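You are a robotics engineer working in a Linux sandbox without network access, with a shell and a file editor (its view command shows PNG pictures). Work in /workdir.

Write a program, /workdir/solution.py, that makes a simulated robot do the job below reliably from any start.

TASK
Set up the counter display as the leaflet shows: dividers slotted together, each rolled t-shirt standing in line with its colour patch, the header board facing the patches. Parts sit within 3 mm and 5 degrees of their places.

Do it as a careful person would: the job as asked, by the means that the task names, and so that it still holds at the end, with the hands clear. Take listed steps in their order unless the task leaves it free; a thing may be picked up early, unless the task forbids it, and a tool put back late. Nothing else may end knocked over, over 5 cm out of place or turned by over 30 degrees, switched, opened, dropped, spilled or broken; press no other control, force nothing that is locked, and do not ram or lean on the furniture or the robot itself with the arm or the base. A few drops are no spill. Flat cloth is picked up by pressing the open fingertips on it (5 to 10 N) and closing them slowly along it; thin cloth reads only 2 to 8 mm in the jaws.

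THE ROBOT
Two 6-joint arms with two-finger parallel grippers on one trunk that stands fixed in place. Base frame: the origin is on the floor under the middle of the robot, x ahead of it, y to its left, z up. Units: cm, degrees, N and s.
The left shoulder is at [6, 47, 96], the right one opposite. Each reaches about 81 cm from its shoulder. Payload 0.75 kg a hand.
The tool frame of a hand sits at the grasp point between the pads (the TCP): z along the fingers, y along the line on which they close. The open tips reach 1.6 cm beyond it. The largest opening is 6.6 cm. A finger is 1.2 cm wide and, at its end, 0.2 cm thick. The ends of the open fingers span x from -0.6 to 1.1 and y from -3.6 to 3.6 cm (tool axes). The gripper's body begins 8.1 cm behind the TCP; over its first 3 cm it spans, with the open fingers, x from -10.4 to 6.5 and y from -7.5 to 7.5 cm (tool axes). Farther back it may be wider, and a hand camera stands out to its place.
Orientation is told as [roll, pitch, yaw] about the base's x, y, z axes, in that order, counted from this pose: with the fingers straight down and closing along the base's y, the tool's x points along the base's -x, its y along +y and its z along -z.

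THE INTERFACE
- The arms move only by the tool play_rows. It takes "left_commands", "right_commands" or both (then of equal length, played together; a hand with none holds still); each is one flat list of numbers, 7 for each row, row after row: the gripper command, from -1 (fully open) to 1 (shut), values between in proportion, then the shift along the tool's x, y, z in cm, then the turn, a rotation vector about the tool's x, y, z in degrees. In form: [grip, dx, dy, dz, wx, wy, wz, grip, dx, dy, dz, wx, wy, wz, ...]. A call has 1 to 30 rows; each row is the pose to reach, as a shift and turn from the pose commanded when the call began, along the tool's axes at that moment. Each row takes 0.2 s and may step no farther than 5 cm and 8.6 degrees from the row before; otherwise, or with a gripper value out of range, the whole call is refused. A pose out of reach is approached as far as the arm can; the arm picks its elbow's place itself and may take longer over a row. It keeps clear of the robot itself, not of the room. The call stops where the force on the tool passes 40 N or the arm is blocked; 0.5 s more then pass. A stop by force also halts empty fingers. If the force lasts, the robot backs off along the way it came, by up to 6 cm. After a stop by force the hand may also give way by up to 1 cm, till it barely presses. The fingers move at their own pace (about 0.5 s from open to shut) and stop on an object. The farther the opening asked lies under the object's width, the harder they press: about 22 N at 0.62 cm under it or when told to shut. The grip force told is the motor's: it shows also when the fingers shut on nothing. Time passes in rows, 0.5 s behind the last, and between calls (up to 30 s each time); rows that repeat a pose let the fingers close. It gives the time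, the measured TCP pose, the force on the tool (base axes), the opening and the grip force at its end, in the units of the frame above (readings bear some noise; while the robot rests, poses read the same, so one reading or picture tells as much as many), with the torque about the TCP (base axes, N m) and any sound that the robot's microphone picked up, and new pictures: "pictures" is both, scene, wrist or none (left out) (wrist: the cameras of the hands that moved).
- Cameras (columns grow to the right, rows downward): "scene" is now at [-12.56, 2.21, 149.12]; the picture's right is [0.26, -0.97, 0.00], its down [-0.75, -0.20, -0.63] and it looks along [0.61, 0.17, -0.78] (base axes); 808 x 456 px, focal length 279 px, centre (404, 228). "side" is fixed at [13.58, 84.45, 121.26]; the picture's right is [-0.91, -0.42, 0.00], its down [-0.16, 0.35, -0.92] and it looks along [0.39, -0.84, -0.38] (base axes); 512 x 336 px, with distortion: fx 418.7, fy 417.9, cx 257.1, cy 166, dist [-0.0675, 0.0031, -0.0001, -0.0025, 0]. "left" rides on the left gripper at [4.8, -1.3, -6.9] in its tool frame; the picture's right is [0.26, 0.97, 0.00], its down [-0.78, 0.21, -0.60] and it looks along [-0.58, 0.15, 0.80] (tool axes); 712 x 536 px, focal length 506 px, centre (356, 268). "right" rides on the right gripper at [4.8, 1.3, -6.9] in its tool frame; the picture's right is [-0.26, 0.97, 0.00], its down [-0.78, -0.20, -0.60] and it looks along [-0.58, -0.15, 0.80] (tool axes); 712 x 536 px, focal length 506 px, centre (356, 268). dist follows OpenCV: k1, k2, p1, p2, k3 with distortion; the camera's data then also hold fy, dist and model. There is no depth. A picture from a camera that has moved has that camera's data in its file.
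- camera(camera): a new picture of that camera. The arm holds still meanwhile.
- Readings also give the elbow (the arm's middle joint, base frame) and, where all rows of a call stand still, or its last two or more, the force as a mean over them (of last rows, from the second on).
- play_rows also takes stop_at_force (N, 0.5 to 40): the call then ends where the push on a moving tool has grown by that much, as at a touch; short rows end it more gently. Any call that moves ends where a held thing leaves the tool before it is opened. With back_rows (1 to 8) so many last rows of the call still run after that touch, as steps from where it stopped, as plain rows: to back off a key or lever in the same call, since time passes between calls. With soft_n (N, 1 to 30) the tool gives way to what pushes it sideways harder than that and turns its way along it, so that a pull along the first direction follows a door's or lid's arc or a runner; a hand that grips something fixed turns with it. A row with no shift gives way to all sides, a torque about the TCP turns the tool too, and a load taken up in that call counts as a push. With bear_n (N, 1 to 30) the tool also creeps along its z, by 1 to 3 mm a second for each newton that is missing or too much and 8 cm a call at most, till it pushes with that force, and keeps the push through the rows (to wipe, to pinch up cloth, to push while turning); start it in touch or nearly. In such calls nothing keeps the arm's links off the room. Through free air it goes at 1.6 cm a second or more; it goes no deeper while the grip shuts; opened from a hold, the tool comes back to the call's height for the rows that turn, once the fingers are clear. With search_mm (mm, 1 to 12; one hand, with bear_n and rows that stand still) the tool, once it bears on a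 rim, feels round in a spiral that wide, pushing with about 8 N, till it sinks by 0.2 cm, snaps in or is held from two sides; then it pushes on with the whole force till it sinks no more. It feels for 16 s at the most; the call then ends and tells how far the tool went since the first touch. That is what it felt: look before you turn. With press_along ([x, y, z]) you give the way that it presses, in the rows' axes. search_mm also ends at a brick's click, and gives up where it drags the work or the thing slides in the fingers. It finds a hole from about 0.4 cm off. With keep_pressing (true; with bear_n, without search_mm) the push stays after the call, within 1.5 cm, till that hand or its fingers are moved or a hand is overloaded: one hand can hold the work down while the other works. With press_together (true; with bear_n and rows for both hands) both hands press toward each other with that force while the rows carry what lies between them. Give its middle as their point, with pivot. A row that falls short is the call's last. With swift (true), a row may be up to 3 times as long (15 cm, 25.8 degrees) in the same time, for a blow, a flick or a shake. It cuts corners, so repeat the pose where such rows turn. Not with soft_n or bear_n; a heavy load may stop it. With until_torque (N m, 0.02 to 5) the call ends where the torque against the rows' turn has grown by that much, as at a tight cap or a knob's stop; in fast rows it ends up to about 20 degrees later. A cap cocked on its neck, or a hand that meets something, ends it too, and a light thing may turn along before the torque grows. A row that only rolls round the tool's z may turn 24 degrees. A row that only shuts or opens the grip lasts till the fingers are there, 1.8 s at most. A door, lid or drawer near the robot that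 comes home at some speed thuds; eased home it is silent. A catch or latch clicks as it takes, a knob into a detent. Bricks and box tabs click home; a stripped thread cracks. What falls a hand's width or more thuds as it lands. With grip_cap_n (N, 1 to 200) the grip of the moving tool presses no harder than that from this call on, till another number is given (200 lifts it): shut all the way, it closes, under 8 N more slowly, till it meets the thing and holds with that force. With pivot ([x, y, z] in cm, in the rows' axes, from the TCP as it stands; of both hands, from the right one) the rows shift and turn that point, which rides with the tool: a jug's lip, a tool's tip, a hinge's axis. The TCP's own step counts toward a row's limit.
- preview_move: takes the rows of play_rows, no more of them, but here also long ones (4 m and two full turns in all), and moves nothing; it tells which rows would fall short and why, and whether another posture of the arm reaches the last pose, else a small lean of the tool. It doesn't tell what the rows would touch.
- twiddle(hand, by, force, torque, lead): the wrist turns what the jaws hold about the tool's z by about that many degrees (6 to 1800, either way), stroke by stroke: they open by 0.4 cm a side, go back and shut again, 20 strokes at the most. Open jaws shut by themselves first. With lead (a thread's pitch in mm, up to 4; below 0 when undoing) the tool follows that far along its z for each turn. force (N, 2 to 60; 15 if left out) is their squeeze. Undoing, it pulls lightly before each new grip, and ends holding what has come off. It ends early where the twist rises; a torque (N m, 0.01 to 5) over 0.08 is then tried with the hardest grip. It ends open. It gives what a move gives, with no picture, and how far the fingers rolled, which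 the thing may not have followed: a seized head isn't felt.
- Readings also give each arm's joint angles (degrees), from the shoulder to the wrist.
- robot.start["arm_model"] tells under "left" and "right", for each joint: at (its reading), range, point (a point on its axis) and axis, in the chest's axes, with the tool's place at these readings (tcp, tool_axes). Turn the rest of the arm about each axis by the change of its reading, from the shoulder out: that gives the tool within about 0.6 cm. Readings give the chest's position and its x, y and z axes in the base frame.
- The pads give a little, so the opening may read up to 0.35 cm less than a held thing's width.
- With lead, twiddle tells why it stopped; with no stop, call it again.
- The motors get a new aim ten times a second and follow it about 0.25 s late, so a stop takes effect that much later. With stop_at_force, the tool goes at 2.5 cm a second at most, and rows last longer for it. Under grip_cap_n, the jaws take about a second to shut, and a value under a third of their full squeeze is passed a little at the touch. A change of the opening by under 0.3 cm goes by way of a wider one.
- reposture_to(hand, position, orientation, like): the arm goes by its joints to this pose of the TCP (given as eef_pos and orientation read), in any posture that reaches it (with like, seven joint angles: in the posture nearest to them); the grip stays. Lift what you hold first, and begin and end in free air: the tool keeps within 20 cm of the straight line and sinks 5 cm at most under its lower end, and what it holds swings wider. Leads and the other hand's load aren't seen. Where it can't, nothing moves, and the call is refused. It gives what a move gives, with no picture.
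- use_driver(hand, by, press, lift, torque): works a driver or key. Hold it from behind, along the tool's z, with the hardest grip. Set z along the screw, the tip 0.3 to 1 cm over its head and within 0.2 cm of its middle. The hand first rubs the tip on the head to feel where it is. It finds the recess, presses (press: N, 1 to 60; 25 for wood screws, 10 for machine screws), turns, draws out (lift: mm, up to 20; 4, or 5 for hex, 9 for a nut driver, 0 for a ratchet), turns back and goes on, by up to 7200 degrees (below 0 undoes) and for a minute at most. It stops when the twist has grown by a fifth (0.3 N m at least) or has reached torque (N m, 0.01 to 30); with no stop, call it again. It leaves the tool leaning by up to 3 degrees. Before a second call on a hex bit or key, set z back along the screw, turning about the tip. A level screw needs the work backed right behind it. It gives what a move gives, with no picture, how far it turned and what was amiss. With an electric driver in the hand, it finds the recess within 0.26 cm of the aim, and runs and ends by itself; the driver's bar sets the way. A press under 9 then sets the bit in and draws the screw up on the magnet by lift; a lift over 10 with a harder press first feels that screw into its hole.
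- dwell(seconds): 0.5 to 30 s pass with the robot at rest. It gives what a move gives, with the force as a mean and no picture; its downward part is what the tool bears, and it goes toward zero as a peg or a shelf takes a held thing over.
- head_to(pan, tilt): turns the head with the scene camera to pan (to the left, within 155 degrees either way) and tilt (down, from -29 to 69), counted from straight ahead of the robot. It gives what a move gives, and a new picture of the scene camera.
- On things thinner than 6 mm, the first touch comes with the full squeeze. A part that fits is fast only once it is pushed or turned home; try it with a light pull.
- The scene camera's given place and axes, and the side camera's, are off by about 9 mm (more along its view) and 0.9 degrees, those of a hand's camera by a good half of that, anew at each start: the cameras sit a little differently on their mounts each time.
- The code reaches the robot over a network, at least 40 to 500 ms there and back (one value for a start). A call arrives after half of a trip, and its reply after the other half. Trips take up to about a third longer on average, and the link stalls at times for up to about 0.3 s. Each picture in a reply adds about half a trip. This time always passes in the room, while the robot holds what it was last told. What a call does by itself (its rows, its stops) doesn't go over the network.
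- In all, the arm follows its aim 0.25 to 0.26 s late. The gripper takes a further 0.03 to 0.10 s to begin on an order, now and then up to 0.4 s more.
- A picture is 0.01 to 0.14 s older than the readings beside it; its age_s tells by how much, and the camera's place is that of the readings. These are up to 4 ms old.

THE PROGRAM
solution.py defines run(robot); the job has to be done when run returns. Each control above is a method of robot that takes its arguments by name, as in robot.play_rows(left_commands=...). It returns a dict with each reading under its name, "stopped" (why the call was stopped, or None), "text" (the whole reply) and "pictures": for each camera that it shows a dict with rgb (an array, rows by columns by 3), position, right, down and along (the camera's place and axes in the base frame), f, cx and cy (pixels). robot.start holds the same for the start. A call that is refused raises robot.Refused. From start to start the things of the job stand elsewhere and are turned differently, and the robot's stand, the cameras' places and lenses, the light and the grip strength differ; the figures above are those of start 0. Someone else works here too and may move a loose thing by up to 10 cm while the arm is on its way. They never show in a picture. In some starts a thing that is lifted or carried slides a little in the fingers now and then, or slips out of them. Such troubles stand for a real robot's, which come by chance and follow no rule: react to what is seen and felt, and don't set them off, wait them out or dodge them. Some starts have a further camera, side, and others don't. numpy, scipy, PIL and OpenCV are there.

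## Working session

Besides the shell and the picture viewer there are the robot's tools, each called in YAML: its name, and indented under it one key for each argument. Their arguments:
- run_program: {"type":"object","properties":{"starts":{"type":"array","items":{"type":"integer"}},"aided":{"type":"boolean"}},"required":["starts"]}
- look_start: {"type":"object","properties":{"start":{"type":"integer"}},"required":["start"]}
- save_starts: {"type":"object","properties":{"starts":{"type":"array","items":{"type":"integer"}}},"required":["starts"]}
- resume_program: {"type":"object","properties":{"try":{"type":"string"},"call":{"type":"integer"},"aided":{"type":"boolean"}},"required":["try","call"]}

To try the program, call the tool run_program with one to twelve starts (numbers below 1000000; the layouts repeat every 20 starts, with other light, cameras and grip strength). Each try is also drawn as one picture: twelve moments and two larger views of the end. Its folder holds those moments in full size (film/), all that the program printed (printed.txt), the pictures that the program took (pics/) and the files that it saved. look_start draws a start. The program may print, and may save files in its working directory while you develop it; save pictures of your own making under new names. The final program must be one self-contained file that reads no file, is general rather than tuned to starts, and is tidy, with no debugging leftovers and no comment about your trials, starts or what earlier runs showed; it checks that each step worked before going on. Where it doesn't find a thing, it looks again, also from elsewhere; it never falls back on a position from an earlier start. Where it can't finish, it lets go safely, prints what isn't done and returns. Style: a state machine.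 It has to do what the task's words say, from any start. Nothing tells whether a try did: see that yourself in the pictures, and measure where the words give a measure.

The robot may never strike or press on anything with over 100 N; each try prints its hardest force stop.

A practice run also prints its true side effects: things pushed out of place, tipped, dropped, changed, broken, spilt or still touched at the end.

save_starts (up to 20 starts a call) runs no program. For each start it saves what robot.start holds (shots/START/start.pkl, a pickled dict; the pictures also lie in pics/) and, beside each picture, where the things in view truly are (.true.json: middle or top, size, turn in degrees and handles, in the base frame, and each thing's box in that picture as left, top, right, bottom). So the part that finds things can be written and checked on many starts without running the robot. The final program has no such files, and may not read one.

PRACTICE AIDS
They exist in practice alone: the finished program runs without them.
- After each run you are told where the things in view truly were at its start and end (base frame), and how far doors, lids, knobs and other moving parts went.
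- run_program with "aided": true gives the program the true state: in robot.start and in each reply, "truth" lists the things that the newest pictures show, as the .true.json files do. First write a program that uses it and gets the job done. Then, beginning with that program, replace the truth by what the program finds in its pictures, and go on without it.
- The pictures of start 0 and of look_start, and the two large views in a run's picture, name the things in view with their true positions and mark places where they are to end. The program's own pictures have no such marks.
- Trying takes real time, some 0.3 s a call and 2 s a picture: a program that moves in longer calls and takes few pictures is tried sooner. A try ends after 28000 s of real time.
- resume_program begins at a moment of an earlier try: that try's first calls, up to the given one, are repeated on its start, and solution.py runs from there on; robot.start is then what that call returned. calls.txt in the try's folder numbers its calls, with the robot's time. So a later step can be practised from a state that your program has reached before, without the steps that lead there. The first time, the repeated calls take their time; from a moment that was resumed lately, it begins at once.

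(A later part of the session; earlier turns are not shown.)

```bash
cd /workdir; cat src/f_job.py src/z_debug.py; cat dev/replay.py dev/sub.py tmp/mont.py
```

```text
# ---------------------------------------------------------------- the job

# Viewpoints: how far to the arm's own side of the tray it looks (cm), swing, tilt, roll, distance.
REST_VIEW = (0, 0, 25, 0, 43)
TRAY_VIEWS = [REST_VIEW, (0, -28, 2, 0, 30), (0, 25, 18, 10, 30), (10, -45, 20, -10, 36), (13, 15, -5, 0, 40)]
SUPPLY_VIEWS = [(28, -40, 5, 0, 36), (28, 5, -8, 0, 38), (28, 35, 12, 0, 36)]
WANTED = {'long divider': 2, 'short divider': 3, 'header board': 1, 't-shirt': 12}
STANDING = spread([0.3, 0.3, 0.05], [0.5, 0.5, 1])
STANDING_ROLL = spread([0.3, 0.3, 0.05], [0.3, 0.3, 0])


def hue(tint):
    return np.degrees(np.arctan2(tint[1], tint[0]))


class Job:
    """Each state is a method that does one step and returns the next state, or None at the end."""

    def __init__(self, robot):
        self.robot = robot
        self.arms = [Arm(name, robot.start) for name in ('left', 'right')]
        self.drivers = {arm: Driver(robot, arm, self.arms) for arm in self.arms}
        self.world = World(self.arms)
        self.tray = Thing('tray', np.eye(4))
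        self.planner = Planner(self.world, self.tray)
        self.places = leaflet_order()
        self.white, self.patch_hues, self.ground = {}, None, None
        self.place = self.move = self.driver = self.part = None

    def run(self, state=None):
        state = state or self.find_tray
        while state:
            state = state()

    # ---- helpers

    def viewpoint(self, arm, aside, *view):
        return self.planner.viewpoint(arm, self.tray.T[:3, 3] + [0, arm.side * aside, 6], *view)

    def travel(self, arm, goal, picture=False):
        driver = self.drivers[arm]
        load = next((t for t in self.world.things if t.holder is arm), None)
        return driver.move(*self.planner.way(arm, goal, max(arm.width, driver.opening), load), picture=picture)

    def rest(self, arm):
        goal = self.viewpoint(arm, *REST_VIEW)
        if way_length(arm.tool(), goal) > 3:
            self.travel(arm, goal)
        if self.drivers[arm].opening < OPEN:
            self.drivers[arm].grip(OPEN)

    def other(self, arm):
        return next(a for a in self.arms if a is not arm)

    def tint(self, views, points, skip=None):
        """The median colour of these points in the views, against each camera's white."""
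        tints = [view.tints(points[self.world.shown(view, points, skip)]) - self.white.get(view.arm, 0) for view in views]
        tints = np.vstack(tints)
        return np.median(tints, axis=0) if len(tints) else np.zeros(2)

    def label_points(self, ys, half_width):
        grid = product(ys, np.linspace(-half_width, half_width, 3), (-0.4, 0, 0.4))
        return apply(self.tray.T, [(-TRAY_X - 0.05, y + dy, np.mean(PATCH_Z) + dz) for y, dy, dz in grid])

    def column_of(self, views, roll):
        """The column whose patch has this roll's colour; None if it has none of them."""
        top = apply(roll.pose(), np.vstack([roll.shape.ring[::4] * r for r in (0.7, 1.4)]) + (ROLL_HEIGHT + 0.05) * Z)
        tint = self.tint(views, top, roll)
        misses = np.abs(wrap(self.patch_hues - hue(tint)))
        return int(misses.argmin()) if norm(tint) > 0.08 and misses.min() < 35 else None

    def misfit(self, part, target):
        """How far (cm) and by how many degrees a part is from a pose."""
        T, middle = part.pose(), part.shape.height / 2 * Z
        turns = [np.eye(4)] if part.kind == 't-shirt' else [turn(Z, a) for a in alike_turns(part.kind)]
        if part.kind == 't-shirt':
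            angle = np.arccos(min(abs(T[:3, 2] @ target[:3, 2]), 1))
        else:
            angle = min(norm(gap(T, target @ t)[3:]) for t in turns)
        return norm(apply(T, middle) - apply(target, middle)), np.degrees(angle)

    def fits(self, part, place):
        if part.kind != place.kind or part.column != place.column:
            return False
        distance, angle = self.misfit(part, self.tray.T @ place.T)
        return distance < 0.25 and angle < 3.5

    def missing(self, kind):
        return WANTED[kind] - sum(t.kind == kind for t in self.world.things)

    def detect(self, views):
        """Adds the missing parts that these views show standing on the counter."""
        world, floor, found = self.world, self.planner.floor(), []
        for kind in [k for k in WANTED if self.missing(k)]:
            if kind == 't-shirt':
                guesses, doubt = world.round_guesses(views, floor)[:40], STANDING_ROLL
            else:
                guesses, doubt = world.straight_guesses(views, kind, floor)[:40], STANDING
            tried = []
            for T in guesses:
                if all(norm(T[:2, 3] - t[:2, 3]) > 0.7 for t in tried):
                    tried.append(T)
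                    part = Thing(kind, T)
                    d, score = world.search(views, part, T, doubt)
                    part.correct(d)
                    found.append((score, part, doubt))
        for score, part, doubt in sorted(found, key=lambda f: -f[0]):
            room = self.planner.room([(part.shape, raised(part.T, 0.5))], self.planner.resting())
            if not self.missing(part.kind) or room < 0:
                continue
            shares, counts = np.transpose([world.support(view, part, part.T) for view in views])
            if part.kind == 't-shirt':
                part.column = self.column_of(views, part)
            trace('found', part.kind, part.T[:3, 3], bearing(part.T[:3, 0]), score, shares @ counts / counts.sum(), counts.sum(), part.column)
            if shares @ counts > 0.65 * counts.sum() > 40 and (part.kind != 't-shirt' or part.column is not None):
                world.add(part, doubt)

    # ---- states

    def find_tray(self):
        world, found = self.world, []
        for driver in self.drivers.values():
            driver.anchor()
        for pan in (0, 25, -25):
            view = View(self.robot.head_to(pan=pan, tilt=50)['pictures']['scene'], None, self.arms)
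            for floor in (70, 76, 82):
                for T in world.straight_guesses([view], 'tray', floor)[:2]:
                    d, score = world.search([view], self.tray, T, spread([2, 0.8, 2.5], [0, 0, 2]))
                    if world.support(view, self.tray, T @ step(d))[0] > 0.65:
                        found.append((score, T @ step(d)))
            if found:
                self.tray.T = max(found, key=lambda f: f[0])[1]
                world.add(self.tray, spread(2, [0, 0, 1.5]))
                return self.survey
        return None

    def survey(self):
        world, views, supply = self.world, [], []
        for arm in self.arms:
            self.rest(arm)
        for arm in self.arms:
            for spec in TRAY_VIEWS + SUPPLY_VIEWS:
                views.append(self.travel(arm, self.viewpoint(arm, *spec), picture=True))
                world.absorb(views[-1], [self.tray], enough=0.68)
            supply += views[-len(SUPPLY_VIEWS):]
            self.rest(arm)
        for arm in self.arms:
            own = [view for view in views if view.arm is arm]
            self.white[arm] = self.tint(own, self.label_points(PITCH * np.arange(-1, 2), 0.3))
        self.patch_hues = np.array([hue(self.tint(views, self.label_points([y], 1.3))) for y in COLUMNS])
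        self.detect(supply)
        world.belief.reset(self.tray, spread(0, 0))
        for arm in self.arms:
            arm.doubt(world.belief, 2.0)
        for view in views:
            world.fit(view, world.in_view(view), (), False)
        for view in views:
            world.absorb(view, fingers=True)
        self.ground = ConvexHull(np.vstack([apply(t.T, t.shape.corners)[:, :2] for t in world.things])).equations
        return self.choose

    def choose(self):
        things = self.world.things
        empty = [place for place in self.places if not any(self.fits(t, place) for t in things)]
        if not empty:
            return self.finish
        place = self.place = empty[0]
        place.tries += 1
        if place.tries > 5:
            return self.finish
        parts = [t for t in things if (t.kind, t.column) == (place.kind, place.column)
                 and not any(self.fits(t, p) for p in self.places)]
        target = self.tray.T @ place.T
        astray = [t for t in parts if self.misfit(t, target)[0] < 3]
        self.move = self.planner.cheapest(astray or parts, target)
        if not self.move and parts and place.kind == 't-shirt':
            self.move = self.planner.cheapest(parts, self.planner.relay_spot(parts[0], self.ground))
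        if not self.move:
            return self.finish
        self.part, self.driver = self.move.part, self.drivers[self.move.arm]
        self.variant = inv(self.part.pose()) @ self.move.source
        self.in_tray = self.move.target[2, 3] > self.planner.floor() + 0.3
        self.aim = inv(self.tray.T) @ self.move.target if self.in_tray else self.move.target
        return self.reach

    def reach(self):
        arm, part = self.move.arm, self.part
        self.rest(self.other(arm))
        self.driver.opening = approach_width(part.kind)
        view = self.travel(arm, self.move.source @ self.move.grip @ BACK, picture=True)
        self.world.belief.widen(part, 0.2 * (STANDING_ROLL if part.kind == 't-shirt' else STANDING))
        if self.world.absorb(view, [part]).get(part, (0, 0))[0] < 0.55:
            return self.finish
        return self.grasp

    def grasp(self):
        arm, part, driver = self.move.arm, self.part, self.driver
        source = part.pose() @ self.variant
        goal = source @ self.move.grip
        lift = self.planner.clear_lift(part, source)
        driver.move(goal, pace=1.2)
        driver.settle(goal, 0.15)
        part.put(source, holder=arm)
        driver.grip(0)
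        part.T = pose(-Y * apply(part.T, inv(part.T)[:3, 3] * Z)[1]) @ part.T
        self.world.belief.reset(part, spread([0.05, 0.05, 0.05], [0.6, 0.6, 0 if part.kind == 't-shirt' else 0.6]))
        driver.move(raised(goal, lift), pace=1.2)
        return self.carry

    def doubt_hold(self, covariance):
        part = self.part
        into_part = adjoint(inv(part.T) @ pose([0.3, 0, 1.1]))
        covariance = into_part @ covariance @ into_part.T
        if part.kind == 't-shirt':
            covariance[5] = covariance[:, 5] = 0
        self.world.belief.widen(part, covariance)

    def target(self):
        return self.tray.T @ self.aim if self.in_tray else self.aim

    def over_target(self, height):
        return raised(self.target(), height) @ inv(self.part.T)

    def watch(self, *arms):
        """Looks at the held part and the tray, either of which may have shifted a little."""
        self.doubt_hold(spread([0.2, 0.02, 0.2], [0.3, 2, 0.3]))
        self.world.belief.widen(self.tray, spread([0.08, 0.08, 0], [0, 0, 0.25]))
        return [self.world.absorb(self.drivers[arm].look(), [self.tray, self.part]) for arm in arms][0]

    def carry(self):
        self.hover = self.planner.clear_lift(self.part, self.target())
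        self.travel(self.move.arm, self.over_target(self.hover))
        return self.align

    def align(self):
        arm = self.move.arm
        if self.watch(self.other(arm), arm).get(self.part, (0, 0))[0] < 0.55:
            return self.finish
        return self.insert

    def insert(self):
        driver, arm, part = self.driver, self.move.arm, self.part
        entry = TRAY_HEIGHT - TRAY_FLOOR if self.in_tray else 0
        driver.move(self.over_target(entry + 0.6), pace=0.8)
        driver.settle(self.over_target(entry + 0.6))
        if part.kind == 't-shirt':
            stages = [(entry - 1.2, 0.4, 0), (-0.05, 0.6, 0)] if self.in_tray else [(-0.05, 0.3, 0)]
        else:
            stages = [(entry - 0.9, 0.075, 0.17), (entry - 2.4, 0.15, 0.12), (1.5, 0.18, 0.12), (-0.05, 0.18, 0.12)]
        for height, pace, sway in stages:
            driver.move(self.over_target(height), pace=pace, sway=sway)
            e = gap(arm.tool(), self.over_target(height))
            seen = self.watch(self.other(arm))
            miss = gap(part.pose(), raised(self.target(), height))
            trace('down', height, 'tool', _dg(e), 'part', _dg(miss), 'tray', self.tray.T[:3, 3], bearing(self.tray.T[:3, 0]))
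            lag = miss[2] + norm(miss[3:5]) * part.shape.length / 2
            if lag > 0.7:
                self.place.tries += 1
                if self.place.tries > 4:
                    return self.finish
                driver.move(raised(arm.tool(), self.hover - height), pace=0.4, sway=0.12)
                return self.align
        return self.release

    def release(self):
        arm, part, driver = self.move.arm, self.part, self.driver
        part.put(part.pose(), tray=self.tray if self.in_tray else None)
        self.world.belief.reset(part, spread(0.15, [1, 1, 0 if part.kind == 't-shirt' else 1]))
        driver.grip(release_width(part.kind))
        driver.move(arm.tool() @ pose(-3.5 * Z), pace=0.8)
        driver.opening = approach_width(part.kind)
        view = driver.move(arm.tool() @ pose(-5.5 * Z), picture=True)
        self.world.belief.widen(self.tray, spread([0.08, 0.08, 0], [0, 0, 0.25]))
        seen = [self.world.absorb(v, [self.tray, part]).get(part, (0, 0)) for v in (self.drivers[self.other(arm)].look(), view)]
        trace('placed', part.kind, seen, self.misfit(part, self.target()), _dg(gap(part.pose(), self.target())))
        return self.choose

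    def finish(self):
        return None


def run(robot):
    Job(robot).run()


# ---- development only
import pickle as _pk, time as _tm, os as _os, traceback as _tb
_LOG = []
_OUT = []
_DIR = '.'
STOP_AFTER = None
def _fmt(a):
    if isinstance(a, (float, np.floating)): return '%.2f' % a
    if isinstance(a, (np.ndarray, list, tuple)): return '[' + ' '.join(_fmt(x) for x in a) + ']'
    return str(a)
def trace(*a):
    _OUT.append('%3d ' % len(_LOG) + ' '.join(_fmt(x) for x in a))
def _dg(d): return np.r_[d[:3], np.degrees(d[3:])]
def _name(t): return t.kind[:2] + ('' if t.column is None else str(t.column)) + ('*' if t.holder else '')
def draw(world, view, things=None, s=1, hands=False):
    im = cv2.resize(view.rgb[:, :, ::-1].copy(), None, fx=s, fy=s, interpolation=cv2.INTER_CUBIC)
    def dot(p, c): cv2.circle(im, tuple(np.round(((p + .5) * s - .5) * 16).astype(int)), 14, c, -1, cv2.LINE_AA, 4)
    for t in things or world.things:
        T = t.pose(view); u, n, _ = view.slopes(T, *world.outline(view, t, T)); d = view.edge_distance(u, n)
        for p, k in zip(u, d): dot(p, (0, 255, 0) if k < 1.5 else (0, 0, 255))
    if hands:
        for a in world.arms:
            for sh in [finger_shape(view.widths[a])] + [a.body] * (a is not view.arm):
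                l = apply(inv(view.camera()) @ a.tool(view.q[a]), sh.skin)
                for p in view.pixels(l[l[:, 2] > 1]):
                    if np.abs(p).max() < 2000: dot(p, (255, 255, 0))
    return cv2.rotate(im, cv2.ROTATE_180) if view.arm else im
_absorb = World.absorb
_vinit = View.__init__
def _vi(self, *a): _vinit(self, *a); self.call = len(_LOG)
View.__init__ = _vi
def _abs(self, view, first=(), **k):
    t0 = _tm.process_time(); c0 = view.camera(); p0 = [t.T for t in first]
    seen = _absorb(self, view, first, **k)
    trace(' look', view.call, view.arm.name[0], 'cam %.2f' % norm(gap(view.camera(), c0)[:3]), ' '.join('%s:%.2f/%d' % (_name(t), *seen[t]) for t in seen if t in first or seen[t][0] < .62 or t.kind == 'tray'),
          *[_dg(gap(t.T, p)) for t, p in zip(first, p0) if t.kind != 'tray' or norm(gap(t.T, p)) > 0.05], '%.1fs' % (_tm.process_time() - t0))
    _os.makedirs(_DIR + '/ov', exist_ok=True)
    cv2.imwrite(_DIR + '/ov/%03d.jpg' % view.call, draw(self, view, hands=True), [1, 88])
    return seen
World.absorb = _abs
class _Rec:
    def __init__(s, r): s.r = r; s.start = r.start; s.Refused = r.Refused
    def __getattr__(s, n):
        def f(**k):
            rep = getattr(s.r, n)(**k)
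            _LOG.append((n, k, {**rep, 'pictures': {c: {a: b for a, b in p.items() if a != 'rgb'} for c, p in (rep.get('pictures') or {}).items()}}))
            if rep.get('stopped'): trace('STOPPED', rep['stopped'])
            return rep
        return f
SAVE_AT = ('choose', 'align', 'search')
RESUME = None
def _save(job, state, path):
    class P(_pk.Pickler):
        def persistent_id(s, o):
            if isinstance(o, _Rec): return ('robot',)
            if isinstance(o, View): return ('none',)
            if isinstance(o, type) and globals().get(o.__name__) is o and o is not Rotation: return ('class', o.__name__)
            for k, v in SHAPES.items():
                if o is v: return ('shape', k)
    with open(path, 'wb') as f: P(f).dump((job, state))
def _load(path, rec):
    class U(_pk.Unpickler):
        def persistent_load(s, p): return rec if p[0] == 'robot' else None if p[0] == 'none' else globals()[p[1]] if p[0] == 'class' else SHAPES[p[1]]
    return U(open(path, 'rb')).load()
def _wrap(name):
    f = getattr(Job, name)
    def g(self, *a, **k):
        if name in SAVE_AT and _DIR == '.':
            _os.makedirs('st', exist_ok=True); _save(self, name, 'st/%03d.pkl' % len(_LOG))
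        nx = f(self, *a, **k)
        if name == 'choose' and self.move:
            m = self.move; tl = [T @ m.grip for T in (m.source, m.target)]
            trace('== plan', m.arm.name, _name(m.part), m.source[:3, 3], '->', m.target[:3, 3], 'cost', m.cost, 'tilt %.0f' % np.degrees(np.arccos(-m.grip[2, 2])), 'grip', m.grip[:3, 3], 'yaw', [bearing(np.cross(T[:3, 1], Z)) for T in tl], 'str', [m.arm.stretch(T) for T in tl])
        elif name not in ('reach', 'align', 'release'):
            trace(name, '->', getattr(nx, '__name__', None), 't=%.0f' % _LOG[-1][2].get('time_s', 0), *(['w', self.move.arm.width] if self.move else []))
        if STOP_AFTER and STOP_AFTER(self, name): return None
        return nx
    g.__name__ = name
    setattr(Job, name, g)
for _n in STATES: _wrap(_n)
def run(robot):
    global JOB
    rec = _Rec(robot)
    if RESUME:
        job, state = _load(RESUME, rec); JOB = job; _LOG.extend([('old', {}, {'pictures': {}})] * int(RESUME.split('/')[-1][:-4]))
        for k, v in vars(Job(rec) if set(robot.start.get('pictures', ())) >= {'left', 'right'} and 'arm_model' in robot.start else job).items(): vars(job).setdefault(k, v)
    else: job = JOB = Job(rec); state = None
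    try: job.run(getattr(job, state)) if state else job.run()
    except Exception: trace(_tb.format_exc()); print(_tb.format_exc()[-600:])
    for t in job.world.things: trace('end', _name(t), t.pose()[:3, 3], bearing(t.pose()[:3, 0]))
    if _DIR == '.': _pk.dump((robot.start, _LOG), open('log.pkl', 'wb'))
    open(_DIR + '/trace.txt', 'w').write('\n'.join(_OUT) + '\n')
    print('calls', len(_LOG), 'done', sum(any(job.fits(t, p) for t in job.world.things) for p in job.places), 'cpu %.0f' % _tm.process_time())
import sys,pickle,os,cv2,subprocess,numpy as np
sys.path[:0]=['/workdir/tmp']
np.set_printoptions(precision=2,suppress=True,linewidth=220)
def picfiles(d,log=None):
    import glob
    log=log or pickle.load(open(d+'/log.pkl','rb'))[1]; out={}
    for c in ('left','right','scene','side'):
        fs=sorted(glob.glob(f'{d}/pics/*_{c}.png'),key=lambda f:int(os.path.basename(f).split('_')[0]))
        calls=[i+1 for i,l in enumerate(log) if c in l[2]['pictures']]
        out.update({(i,c):f for i,f in zip(calls[::-1],fs[::-1])})
    return out
class End(BaseException): pass
class Fake:
    class Refused(Exception): pass
    def __init__(s,d,upto=None): s.d=d; s.start,s.log=pickle.load(open(d+'/log.pkl','rb')); s.i=0; s.upto=upto or len(s.log); s.files=picfiles(d,s.log)
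    def reply(s,i):
        r=dict(s.log[i-1][2]); r['pictures']={c:{**p,'rgb':cv2.imread(s.files[i,c])[:,:,::-1]} for c,p in r['pictures'].items()}; return r
    def __getattr__(s,n):
        def f(**k):
            if s.i>=s.upto: raise End()
            s.i+=1; o=s.log[s.i-1]
            if o[0]!=n or set(o[1])!=set(k) or o[1].get('pictures')!=k.get('pictures'): print('diverged at',s.i,n,list(k),o[0],list(o[1])); raise End()
            return s.reply(s.i)
        return f
def load(extra='',src=None):
    g={'__name__':'sol'}
    if src is None:
        src='/workdir/tmp/sol_%d.py'%os.getpid(); subprocess.run(['/workdir/build.sh',extra],env={**os.environ,'OUT':src}); txt=open(src).read(); os.remove(src)
        open('/workdir/tmp/sol_last.py','w').write(txt); src='/workdir/tmp/sol_last.py'
    else: txt=open(src).read()
    exec(compile(txt,src,'exec'),g); g['_DIR']='/workdir/tmp/rp'; os.makedirs(g['_DIR'],exist_ok=True); return g
def replay(d,upto=None,extra='',src=None):
    g=load(extra,src); f=Fake(d,upto)
    try: g['run'](f)
    except End: pass
    return g,f
if __name__=='__main__':
    g,f=replay(sys.argv[1],int(sys.argv[2]) if len(sys.argv)>2 else None); print('\n'.join(g['_OUT']))
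A,B,C,D,E,F=['/workdir/src/'+n for n in 'a_geometry.py b_arm.py c_vision.py d_motion.py e_plan.py f_job.py'.split()]
Z='/workdir/src/z_debug.py'
def sub(f,a,b,n=1):
    s=open(f).read(); assert s.count(a)>=1,(f,a); open(f,'w').write(s.replace(a,b) if n==0 else s.replace(a,b,n))
def between(f,a,b,new):
    s=open(f).read(); i=s.index(a); j=s.index(b,i+1) if b else len(s); open(f,'w').write(s[:i]+new+s[j:])
import sys,cv2,numpy as np,os
# mont.py out cols scale rot files...
out=sys.argv[1]; cols=int(sys.argv[2]); sc=float(sys.argv[3]); rot=int(sys.argv[4])
ims=[]
for f in sys.argv[5:]:
    im=cv2.imread(f)
    if rot: im=cv2.rotate(im,cv2.ROTATE_180)
    im=cv2.resize(im,None,fx=sc,fy=sc,interpolation=cv2.INTER_AREA if sc<1 else cv2.INTER_CUBIC)
    cv2.putText(im,os.path.basename(f)[:-4],(5,16),0,.55,(0,0,255),2)
    ims.append(im)
H=max(i.shape[0] for i in ims);W=max(i.shape[1] for i in ims)
ims=[cv2.copyMakeBorder(i,0,H-i.shape[0],0,W-i.shape[1],0) for i in ims]
while len(ims)%cols: ims.append(np.zeros_like(ims[0]))
cv2.imwrite(out,np.vstack([np.hstack(ims[i:i+cols]) for i in range(0,len(ims),cols)]))
```

```bash
cd /workdir; ls runs/008_start0 runs/008_start0/film; ls start0/pics; sed -n 1,140p runs/008_start1/trace.txt | cut -c1-220
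```

```text
runs/008_start0:
calls.txt
film
film.png
log.pkl
ov
pics
printed.txt
solution.py
st
trace.txt

runs/008_start0/film:
00_0s.png
01_38s.png
02_80s.png
03_150s.png
04_223s.png
05_317s.png
06_394s.png
07_555s.png
08_766s.png
09_947s.png
10_1108s.png
11_1254s.png
000_left.json
000_left.png
000_right.json
000_right.png
000_scene.json
000_scene.png
000_side.json
000_side.png
  3 find_tray -> survey t=3
  6  look 6 l cam 1.06 tr:0.88/891 [1.28 0.16 -0.33 0.00 0.00 -0.03] 0.4s
  7  look 7 l cam 0.99 tr:0.86/532 [0.45 -0.30 -0.33 0.00 -0.00 -0.28] 0.2s
  8  look 8 l cam 1.14 tr:0.95/734 [0.72 -0.01 0.14 -0.00 0.00 -0.21] 0.3s
  9  look 9 l cam 0.59 tr:0.83/648 [-0.33 -0.47 -0.10 -0.00 0.00 -0.22] 0.2s
 11  look 11 l cam 0.05 tr:0.87/609 0.2s
 12  look 12 l cam 0.05 tr:0.82/898 0.2s
 13  look 13 l cam 0.06 tr:0.80/284 0.2s
 14  look 14 l cam 0.05 tr:0.90/67 0.2s
 16  look 16 r cam 0.95 tr:0.96/913 [-0.01 0.06 -0.14 -0.00 0.00 0.03] 0.3s
 17  look 17 r cam 0.56 tr:0.94/576 [0.28 0.55 -0.13 0.00 0.00 0.30] 0.2s
 18  look 18 r cam 0.19 tr:0.92/775 [0.02 0.07 -0.04 -0.00 0.00 0.09] 0.2s
 19  look 19 r cam 0.49 tr:0.78/915 [-0.06 0.14 -0.10 -0.00 0.00 0.24] 0.2s
 21  look 21 r cam 0.37 tr:0.88/514 [-0.22 0.11 0.09 0.00 -0.00 -0.01] 0.2s
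 22  look 22 r cam 0.10 tr:0.82/914 [0.07 0.02 0.12 0.00 -0.00 -0.04] 0.2s
 23  look 23 r cam 0.07 tr:0.91/127 0.2s
 24  look 24 r cam 0.14 tr:1.00/63 [-0.05 -0.01 0.10 -0.00 0.00 0.04] 0.2s
 25 found long divider [58.18 33.18 75.20] 0.52 296.83 0.86 857.00 None
 25 found long divider [42.52 33.22 75.19] 0.12 291.18 0.86 816.00 None
 25 found short divider [47.76 33.21 75.21] -0.15 232.27 0.88 678.00 None
 25 found short divider [52.93 33.14 75.19] 0.05 228.96 0.87 678.00 None
 25 found header board [63.37 33.17 75.20] -0.03 178.35 0.84 700.00 None
 25 found t-shirt [50.33 -29.01 75.32] 0.00 137.46 0.91 382.00 1
 25 found t-shirt [50.32 -21.18 75.34] -0.00 137.08 0.90 408.00 3
 25 found t-shirt [60.34 -13.35 75.27] 0.00 125.29 0.89 375.00 0
 25 found t-shirt [50.34 -13.35 75.30] 0.00 118.76 0.95 326.00 3
 25 found t-shirt [60.37 -28.98 75.31] -0.00 115.79 0.85 368.00 0
 25 found t-shirt [60.34 -21.12 75.28] 0.00 114.82 0.94 360.00 0
 25 found t-shirt [40.33 -28.99 75.30] -0.00 112.45 0.97 294.00 2
 25 found t-shirt [40.26 -21.19 75.36] -0.00 98.80 0.97 255.00 3
 25 found t-shirt [60.45 -36.81 75.26] 0.00 96.06 0.92 287.00 1
 25 found t-shirt [50.36 -36.80 75.29] -0.00 86.60 0.97 267.00 2
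 25 found t-shirt [40.24 -13.40 75.35] -0.00 63.95 0.98 171.00 1
 25 found t-shirt [40.30 -36.73 75.29] 0.00 49.07 0.90 167.00 2
 25 found short divider [78.04 -13.58 75.30] -82.52 -96.23 0.31 676.00 None
 25 found short divider [78.19 -13.81 75.37] 94.39 -114.84 0.30 616.00 None
 25 found short divider [77.19 -13.46 75.37] -65.77 -144.18 0.26 696.00 None
 25 found short divider [74.83 22.51 75.23] -88.31 -188.51 0.16 361.00 None
 25  look 6 l cam 0.01 tr:0.90/869 0.4s
 25  look 7 l cam 0.01 tr:0.87/523 0.3s
 25  look 8 l cam 0.00 tr:0.95/751 0.2s
 25  look 9 l cam 0.01 tr:0.83/648 0.4s
 25  look 11 l cam 0.01 tr:0.87/637 0.2s
 25  look 12 l cam 0.01 tr:0.82/835 0.4s
 25  look 13 l cam 0.01 tr:0.82/298 0.2s
 25  look 14 l cam 0.01 tr:0.89/71 0.2s
 25  look 16 r cam 0.01 tr:0.96/923 sh:0.60/60 0.3s
 25  look 17 r cam 0.01 tr:0.94/565 0.3s
 25  look 18 r cam 0.02 tr:0.95/755 0.2s
 25  look 19 r cam 0.04 tr:0.81/854 0.4s
 25  look 21 r cam 0.01 tr:0.89/497 0.3s
 25  look 22 r cam 0.04 tr:0.85/760 0.4s
 25  look 23 r cam 0.01 tr:0.92/133 0.3s
 25  look 24 r cam 0.01 tr:1.00/70 0.3s
 25 survey -> choose t=119
 25 == plan left lo [42.49 33.14 75.25] -> [52.72 4.15 75.87] cost 3.36 tilt 30 grip [-0.00 1.79 5.10] yaw [-90.02 -90.00] str [37.80 57.20]
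 26  look 26 l cam 0.01 tr:0.83/366 lo:0.87/84 t-0:0.43/42 [0.01 0.02 -0.00 -0.00 -0.05 -0.02] 0.8s
 27   settle [0.18 -0.16 -0.17 -0.03 -0.06 -0.01] [0.21 0.47 -0.38 0.20 -0.19 -0.03] [1.00 1.00 1.00 1.00 -1.00 -1.00]
 28   settle [0.14 0.11 0.11 0.07 -0.18 -0.23] [-0.15 -0.04 -0.29 -0.31 0.24 -0.03] [1.00 1.00 -1.00 1.00 -1.00 -0.73]
 29   settle [-0.14 -0.12 -0.02 0.04 0.31 0.05] [0.21 -0.03 0.11 -0.09 0.04 0.40] [-1.00 -0.90 -1.00 -1.00 1.00 -0.85]
 30   settle [-0.04 -0.07 -0.01 -0.15 -0.09 -0.02] [0.03 -0.02 0.14 0.31 -0.08 -0.30] [1.00 -0.83 1.00 -1.00 1.00 1.00]
 32 grasp -> carry t=170 w 0.18
 33 carry -> align t=175 w 0.18
 34  look 34 r cam 0.02 tr:0.94/792 lo*:0.91/196 [0.05 -0.00 0.03 0.04 0.07 0.38] 0.4s
 35  look 35 l cam 0.01 tr:0.88/160 lo*:0.89/44 [-0.01 0.02 -0.01 0.11 0.00 -0.03] 0.3s
 36   settle [-0.04 0.17 -0.03 0.21 0.32 -0.07] [-0.13 -0.01 -0.01 -0.04 0.44 0.01] [-1.00 -1.00 1.00 1.00 -1.00 -1.00]
 37   settle [-0.01 0.03 -0.06 0.12 -0.03 0.01] [0.02 -0.01 0.09 -0.13 -0.06 0.03] [-1.00 -0.14 -0.13 -1.00 1.00 0.21]
 39  look 39 r cam 0.01 tr:0.97/727 lo*:0.94/185 [-0.02 0.01 -0.02 -0.11 -0.07 0.05] 0.5s
 39 down 4.67 tool [-0.00 -0.02 -0.16 0.33 0.32 -0.05] part [0.04 -0.03 -0.13 0.21 0.07 0.06] tray [50.28 4.17 75.27] -0.07
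 41  look 41 r cam 0.00 tr:0.98/789 lo*:0.92/165 [0.02 0.01 0.02 -0.11 0.09 0.09] 0.5s
 41 down 3.17 tool [0.02 0.08 -0.51 0.21 0.35 0.04] part [-0.02 0.10 -0.78 0.29 0.11 0.12] tray [50.28 4.17 75.27] -0.06
 43  look 43 r cam 0.00 tr:0.98/786 lo*:0.88/152 [0.01 0.01 -0.00 -0.14 0.00 -0.02] 0.5s
 43 down 1.50 tool [-0.02 0.09 -0.41 0.27 0.29 0.17] part [0.04 0.10 -0.46 0.23 -0.06 0.01] tray [50.25 4.18 75.27] -0.02
 45  look 45 r cam 0.00 tr:0.97/784 lo*:0.88/96 [-0.03 0.01 -0.03 -0.06 -0.13 0.10] 0.4s
 45 down -0.05 tool [0.04 0.04 -0.02 0.08 0.35 0.07] part [0.03 0.02 0.02 -0.02 0.15 0.04] tray [50.25 4.18 75.27] -0.03
 45 insert -> release t=205 w 0.18
 49  look 49 r cam 0.00 tr:0.98/862 lo:0.94/137 [-0.01 0.00 -0.01 -0.01 -0.28 0.01] 0.5s
 49  look 48 l cam 0.01 tr:0.78/187 lo:1.00/86 [0.18 0.04 -0.00 -0.00 -1.86 -0.01] 0.5s
 49 placed long divider [[0.94 137] [1.00 86]] [0.13 1.99] [0.21 0.06 -0.05 -0.03 -1.99 0.03]
 49 == plan left lo [58.12 33.16 75.21] -> [47.40 4.18 75.87] cost 11.82 tilt 45 grip [-0.00 7.57 5.49] yaw [-90.08 -90.00] str [53.91 47.61]
 50  look 50 l cam 0.03 tr:0.90/211 lo:0.81/127 lo:0.00/14 [0.01 -0.02 0.01 0.03 0.04 0.06] 0.8s
 51   settle [0.12 0.08 0.48 -0.11 -0.52 0.22] [-0.12 -0.61 0.25 0.23 -0.10 -0.11] [1.00 1.00 1.00 1.00 -1.00 -1.00]
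 52   settle [-0.08 0.06 -0.00 -0.05 0.14 0.11] [-0.09 -0.10 0.24 0.03 0.00 0.02] [-1.00 -1.00 1.00 1.00 -1.00 -1.00]
 54 grasp -> carry t=236 w 0.18
 55 carry -> align t=242 w 0.18
 56  look 56 r cam 0.00 tr:0.97/790 lo*:0.87/205 [0.07 0.01 -0.03 0.09 0.16 0.43] 0.5s
 57  look 57 l cam 0.01 tr:0.87/240 lo*:0.89/54 [-0.03 0.01 0.00 -0.03 -0.02 0.04] 0.4s
 58   settle [0.16 -0.04 0.00 -0.02 -0.21 0.05] [-0.01 0.18 -0.33 -0.05 -0.08 -0.00] [0.05 1.00 1.00 1.00 -1.00 -1.00]
 59   settle [0.21 -0.04 0.07 -0.07 -0.25 0.28] [-0.02 0.08 -0.26 0.03 -0.25 0.10] [-0.31 1.00 -1.00 -1.00 -1.00 -0.02]
 60   settle [-0.02 0.02 0.01 -0.04 -0.06 -0.04] [-0.02 -0.07 0.12 0.09 -0.03 -0.17] [-0.42 1.00 -1.00 0.76 -1.00 1.00]
 62  look 62 r cam 0.00 tr:0.98/811 lo*:0.90/198 [0.02 -0.01 -0.00 0.03 -0.07 0.09] 0.5s
 62 down 4.67 tool [0.00 0.06 -0.02 0.07 0.18 0.21] part [0.01 0.08 -0.02 -0.01 0.12 0.08] tray [50.25 4.18 75.27] -0.01
 64  look 64 r cam 0.00 tr:0.98/814 lo*:0.93/184 sh:0.48/44 [-0.00 0.02 0.01 -0.15 -0.08 0.15] 0.8s
 64 down 3.17 tool [-0.04 -0.05 -0.04 0.08 0.05 -0.07] part [-0.01 -0.06 -0.06 0.03 -0.19 -0.11] tray [50.25 4.18 75.27] 0.01
 66  look 66 r cam 0.00 tr:0.98/812 lo*:0.93/171 sh:0.44/27 sh:0.31/16 [-0.03 0.01 -0.02 -0.05 0.13 0.07] 0.7s
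 66 down 1.50 tool [-0.02 0.09 -0.09 0.18 0.17 0.04] part [0.07 -0.05 0.06 -0.08 -0.24 -0.05] tray [50.25 4.19 75.27] 0.01
 68  look 68 r cam 0.00 tr:0.97/802 lo*:0.94/117 sh:0.37/19 [-0.02 -0.01 -0.00 0.05 -0.19 0.04] 0.7s
 68 down -0.05 tool [0.06 0.02 0.02 0.07 -0.09 0.10] part [0.07 0.03 0.03 -0.06 -0.12 -0.03] tray [50.25 4.19 75.27] 0.02
 68 insert -> release t=275 w 0.18
 72  look 72 r cam 0.00 tr:0.97/848 lo:0.93/137 [-0.01 -0.01 -0.01 0.01 -0.06 0.03] 0.5s
 72  look 71 l cam 0.00 tr:0.88/312 lo:0.89/123 [-0.07 -0.02 0.01 -0.01 0.58 -0.01] 0.4s
 72 placed long divider [[0.93 137] [0.89 123]] [0.03 0.40] [-0.00 -0.00 -0.02 -0.06 0.39 -0.01]
 72 == plan left sh [47.71 33.15 75.23] -> [50.06 9.48 75.87] cost 1.98 tilt 10 grip [0.00 -0.10 5.14] yaw [-90.01 0.02] str [44.35 56.49]
 73  look 73 l cam 0.01 tr:0.90/294 sh:0.91/55 [-0.02 -0.03 0.00 -0.01 0.15 -0.09] 0.4s
 74   settle [0.08 0.07 -0.14 0.20 0.07 0.13] [-0.04 0.27 -0.21 -0.24 0.01 0.24] [1.00 1.00 1.00 1.00 -1.00 -1.00]
 76 grasp -> carry t=297 w 0.18
 78 carry -> align t=306 w 0.18
 79  look 79 r cam 0.00 tr:0.97/725 sh*:0.85/155 [0.06 0.01 -0.04 -0.29 0.35 0.20] 0.4s
 80  look 80 l cam 0.01 tr:0.83/89 sh*:0.97/32 [-0.04 0.02 0.05 0.37 -0.12 0.17] 0.3s
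 81   settle [0.02 -0.09 0.11 -0.12 -0.11 0.26] [0.06 0.06 -0.30 -0.02 0.12 0.31] [1.00 1.00 1.00 -1.00 -1.00 1.00]
 83  look 83 r cam 0.00 tr:0.98/725 sh*:0.83/139 [0.02 0.01 -0.04 -0.12 0.22 0.02] 0.3s
 83 down 4.67 tool [0.10 -0.19 -0.12 -0.02 -0.07 -0.09] part [0.09 -0.25 -0.15 -0.10 0.10 -0.11] tray [50.26 4.18 75.27] 0.00
 85  look 85 r cam 0.00 tr:0.97/757 sh*:0.82/112 [0.01 0.01 0.05 -0.18 -0.06 0.01] 0.5s
 85 down 3.17 tool [0.04 -0.00 -0.26 0.01 0.03 0.03] part [0.06 -0.00 -0.30 0.17 -0.10 0.04] tray [50.25 4.18 75.27] 0.00
 87  look 87 r cam 0.00 tr:0.97/725 sh*:0.81/75 [-0.04 -0.00 0.03 0.01 0.05 -0.03] 0.3s
 87 down 1.50 tool [0.10 0.02 -0.18 0.16 0.15 0.05] part [0.13 0.05 -0.17 0.15 0.21 0.10] tray [50.26 4.18 75.27] -0.01
 89  look 89 r cam 0.00 tr:0.98/711 sh*:0.89/64 [0.07 0.00 -0.03 -0.04 0.22 0.05] 0.4s
 89 down -0.05 tool [0.05 -0.01 -0.02 0.11 0.03 0.05] part [-0.04 0.01 0.01 0.18 0.28 0.04] tray [50.26 4.18 75.27] -0.03
 89 insert -> release t=332 w 0.18
 93  look 93 r cam 0.00 tr:0.96/845 sh:0.93/99 he:0.59/68 [-0.00 -0.01 0.00 0.26 0.01 0.11] 0.5s
 93  look 92 l cam 0.01 tr:0.75/125 sh:0.97/65 [0.01 -0.03 -0.02 -0.58 -0.27 -0.27] 0.3s
 93 placed short divider [[0.93 99] [0.97 65]] [0.07 0.18] [-0.04 -0.03 -0.05 -0.14 0.02 -0.12]
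 93 == plan left sh [52.91 33.15 75.23] -> [50.06 4.18 75.87] cost 3.05 tilt 25 grip [-0.00 0.81 5.12] yaw [-90.01 0.01] str [48.55 57.15]
 95  look 95 l cam 0.01 tr:0.88/310 sh:0.91/54 [-0.02 -0.03 0.00 -0.01 0.17 -0.09] 0.4s
 96   settle [-0.07 0.03 -0.06 0.10 -0.21 -0.09] [0.01 -0.15 0.39 -0.00 -0.37 -0.26] [1.00 1.00 1.00 1.00 -1.00 -1.00]
 98 grasp -> carry t=359 w 0.18
100 carry -> align t=367 w 0.18
101  look 101 r cam 0.00 tr:0.97/737 sh*:0.84/128 [0.07 -0.00 -0.04 0.05 0.23 0.16] 0.5s
102  look 102 l cam 0.01 tr:0.81/155 sh*:0.79/43 [-0.01 0.02 0.04 0.16 -0.03 0.07] 0.3s
103   settle [-0.07 0.04 0.12 -0.04 -0.10 -0.02] [0.04 -0.43 0.62 -0.11 -0.26 0.14] [0.91 1.00 1.00 -1.00 -1.00 1.00]
105  look 105 r cam 0.00 tr:0.97/710 sh*:0.85/95 [-0.02 0.00 0.01 -0.07 -0.10 -0.07] 0.5s
105 down 4.67 tool [-0.01 0.05 -0.27 0.24 0.01 -0.01] part [0.00 0.05 -0.25 0.23 -0.07 0.07] tray [50.25 4.19 75.27] 0.03
107  look 107 r cam 0.00 tr:0.97/700 sh*:0.76/70 [-0.01 0.01 0.03 -0.08 -0.14 0.06] 0.4s
107 down 3.17 tool [-0.00 0.17 -0.15 0.06 0.03 0.05] part [0.02 0.18 -0.14 0.18 -0.10 0.07] tray [50.25 4.19 75.27] 0.01
109  look 109 r cam 0.00 tr:0.97/693 sh*:0.62/45 [0.06 -0.00 -0.00 -0.04 0.48 -0.04] 0.5s
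109 down 1.50 tool [0.07 0.04 0.06 0.08 -0.07 0.02] part [0.03 0.06 0.08 0.13 0.42 0.15] tray [50.24 4.19 75.27] 0.01
111  look 111 r cam 0.00 tr:0.97/710 sh*:0.70/20 he:0.45/33 [0.02 0.00 -0.04 -0.03 0.16 0.01] 0.5s
111 down -0.05 tool [0.01 0.03 -0.06 0.18 -0.01 -0.12] part [-0.02 0.05 -0.02 0.20 0.15 -0.12] tray [50.24 4.19 75.27] 0.01
111 insert -> release t=395 w 0.18
115  look 115 r cam 0.00 tr:0.96/791 sh:0.95/99 [0.00 0.00 0.02 0.29 -0.03 -0.00] 0.4s
```

View /workdir/start0/pics/000_scene.png

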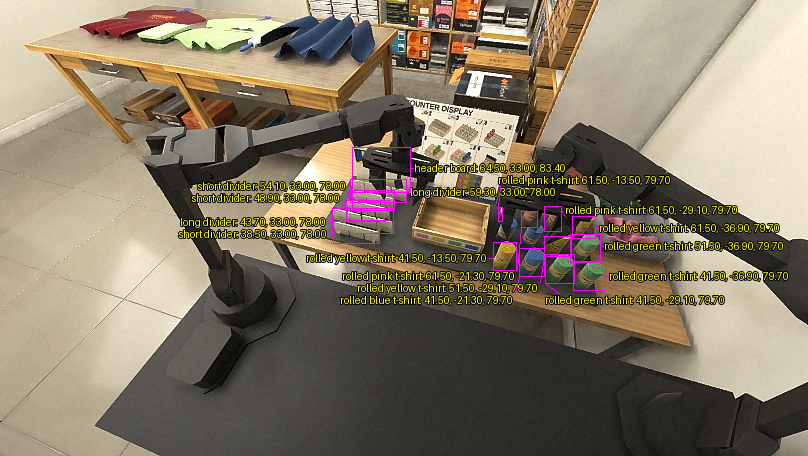

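View /workdir/runs/008_start0/film/11_1254s.png

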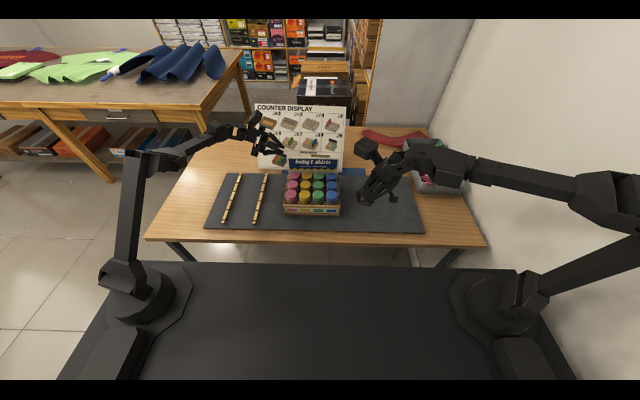

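```bash
cd /workdir; python tmp/mont.py tmp/m.png 3 0.75 0 runs/008_start1/ov/{012,013,014,022,023,024}.jpg; cat runs/008_start0/printed.txt | tail -30 | cut -c1-300
```

```text
calls 440 done 18 cpu 173
```

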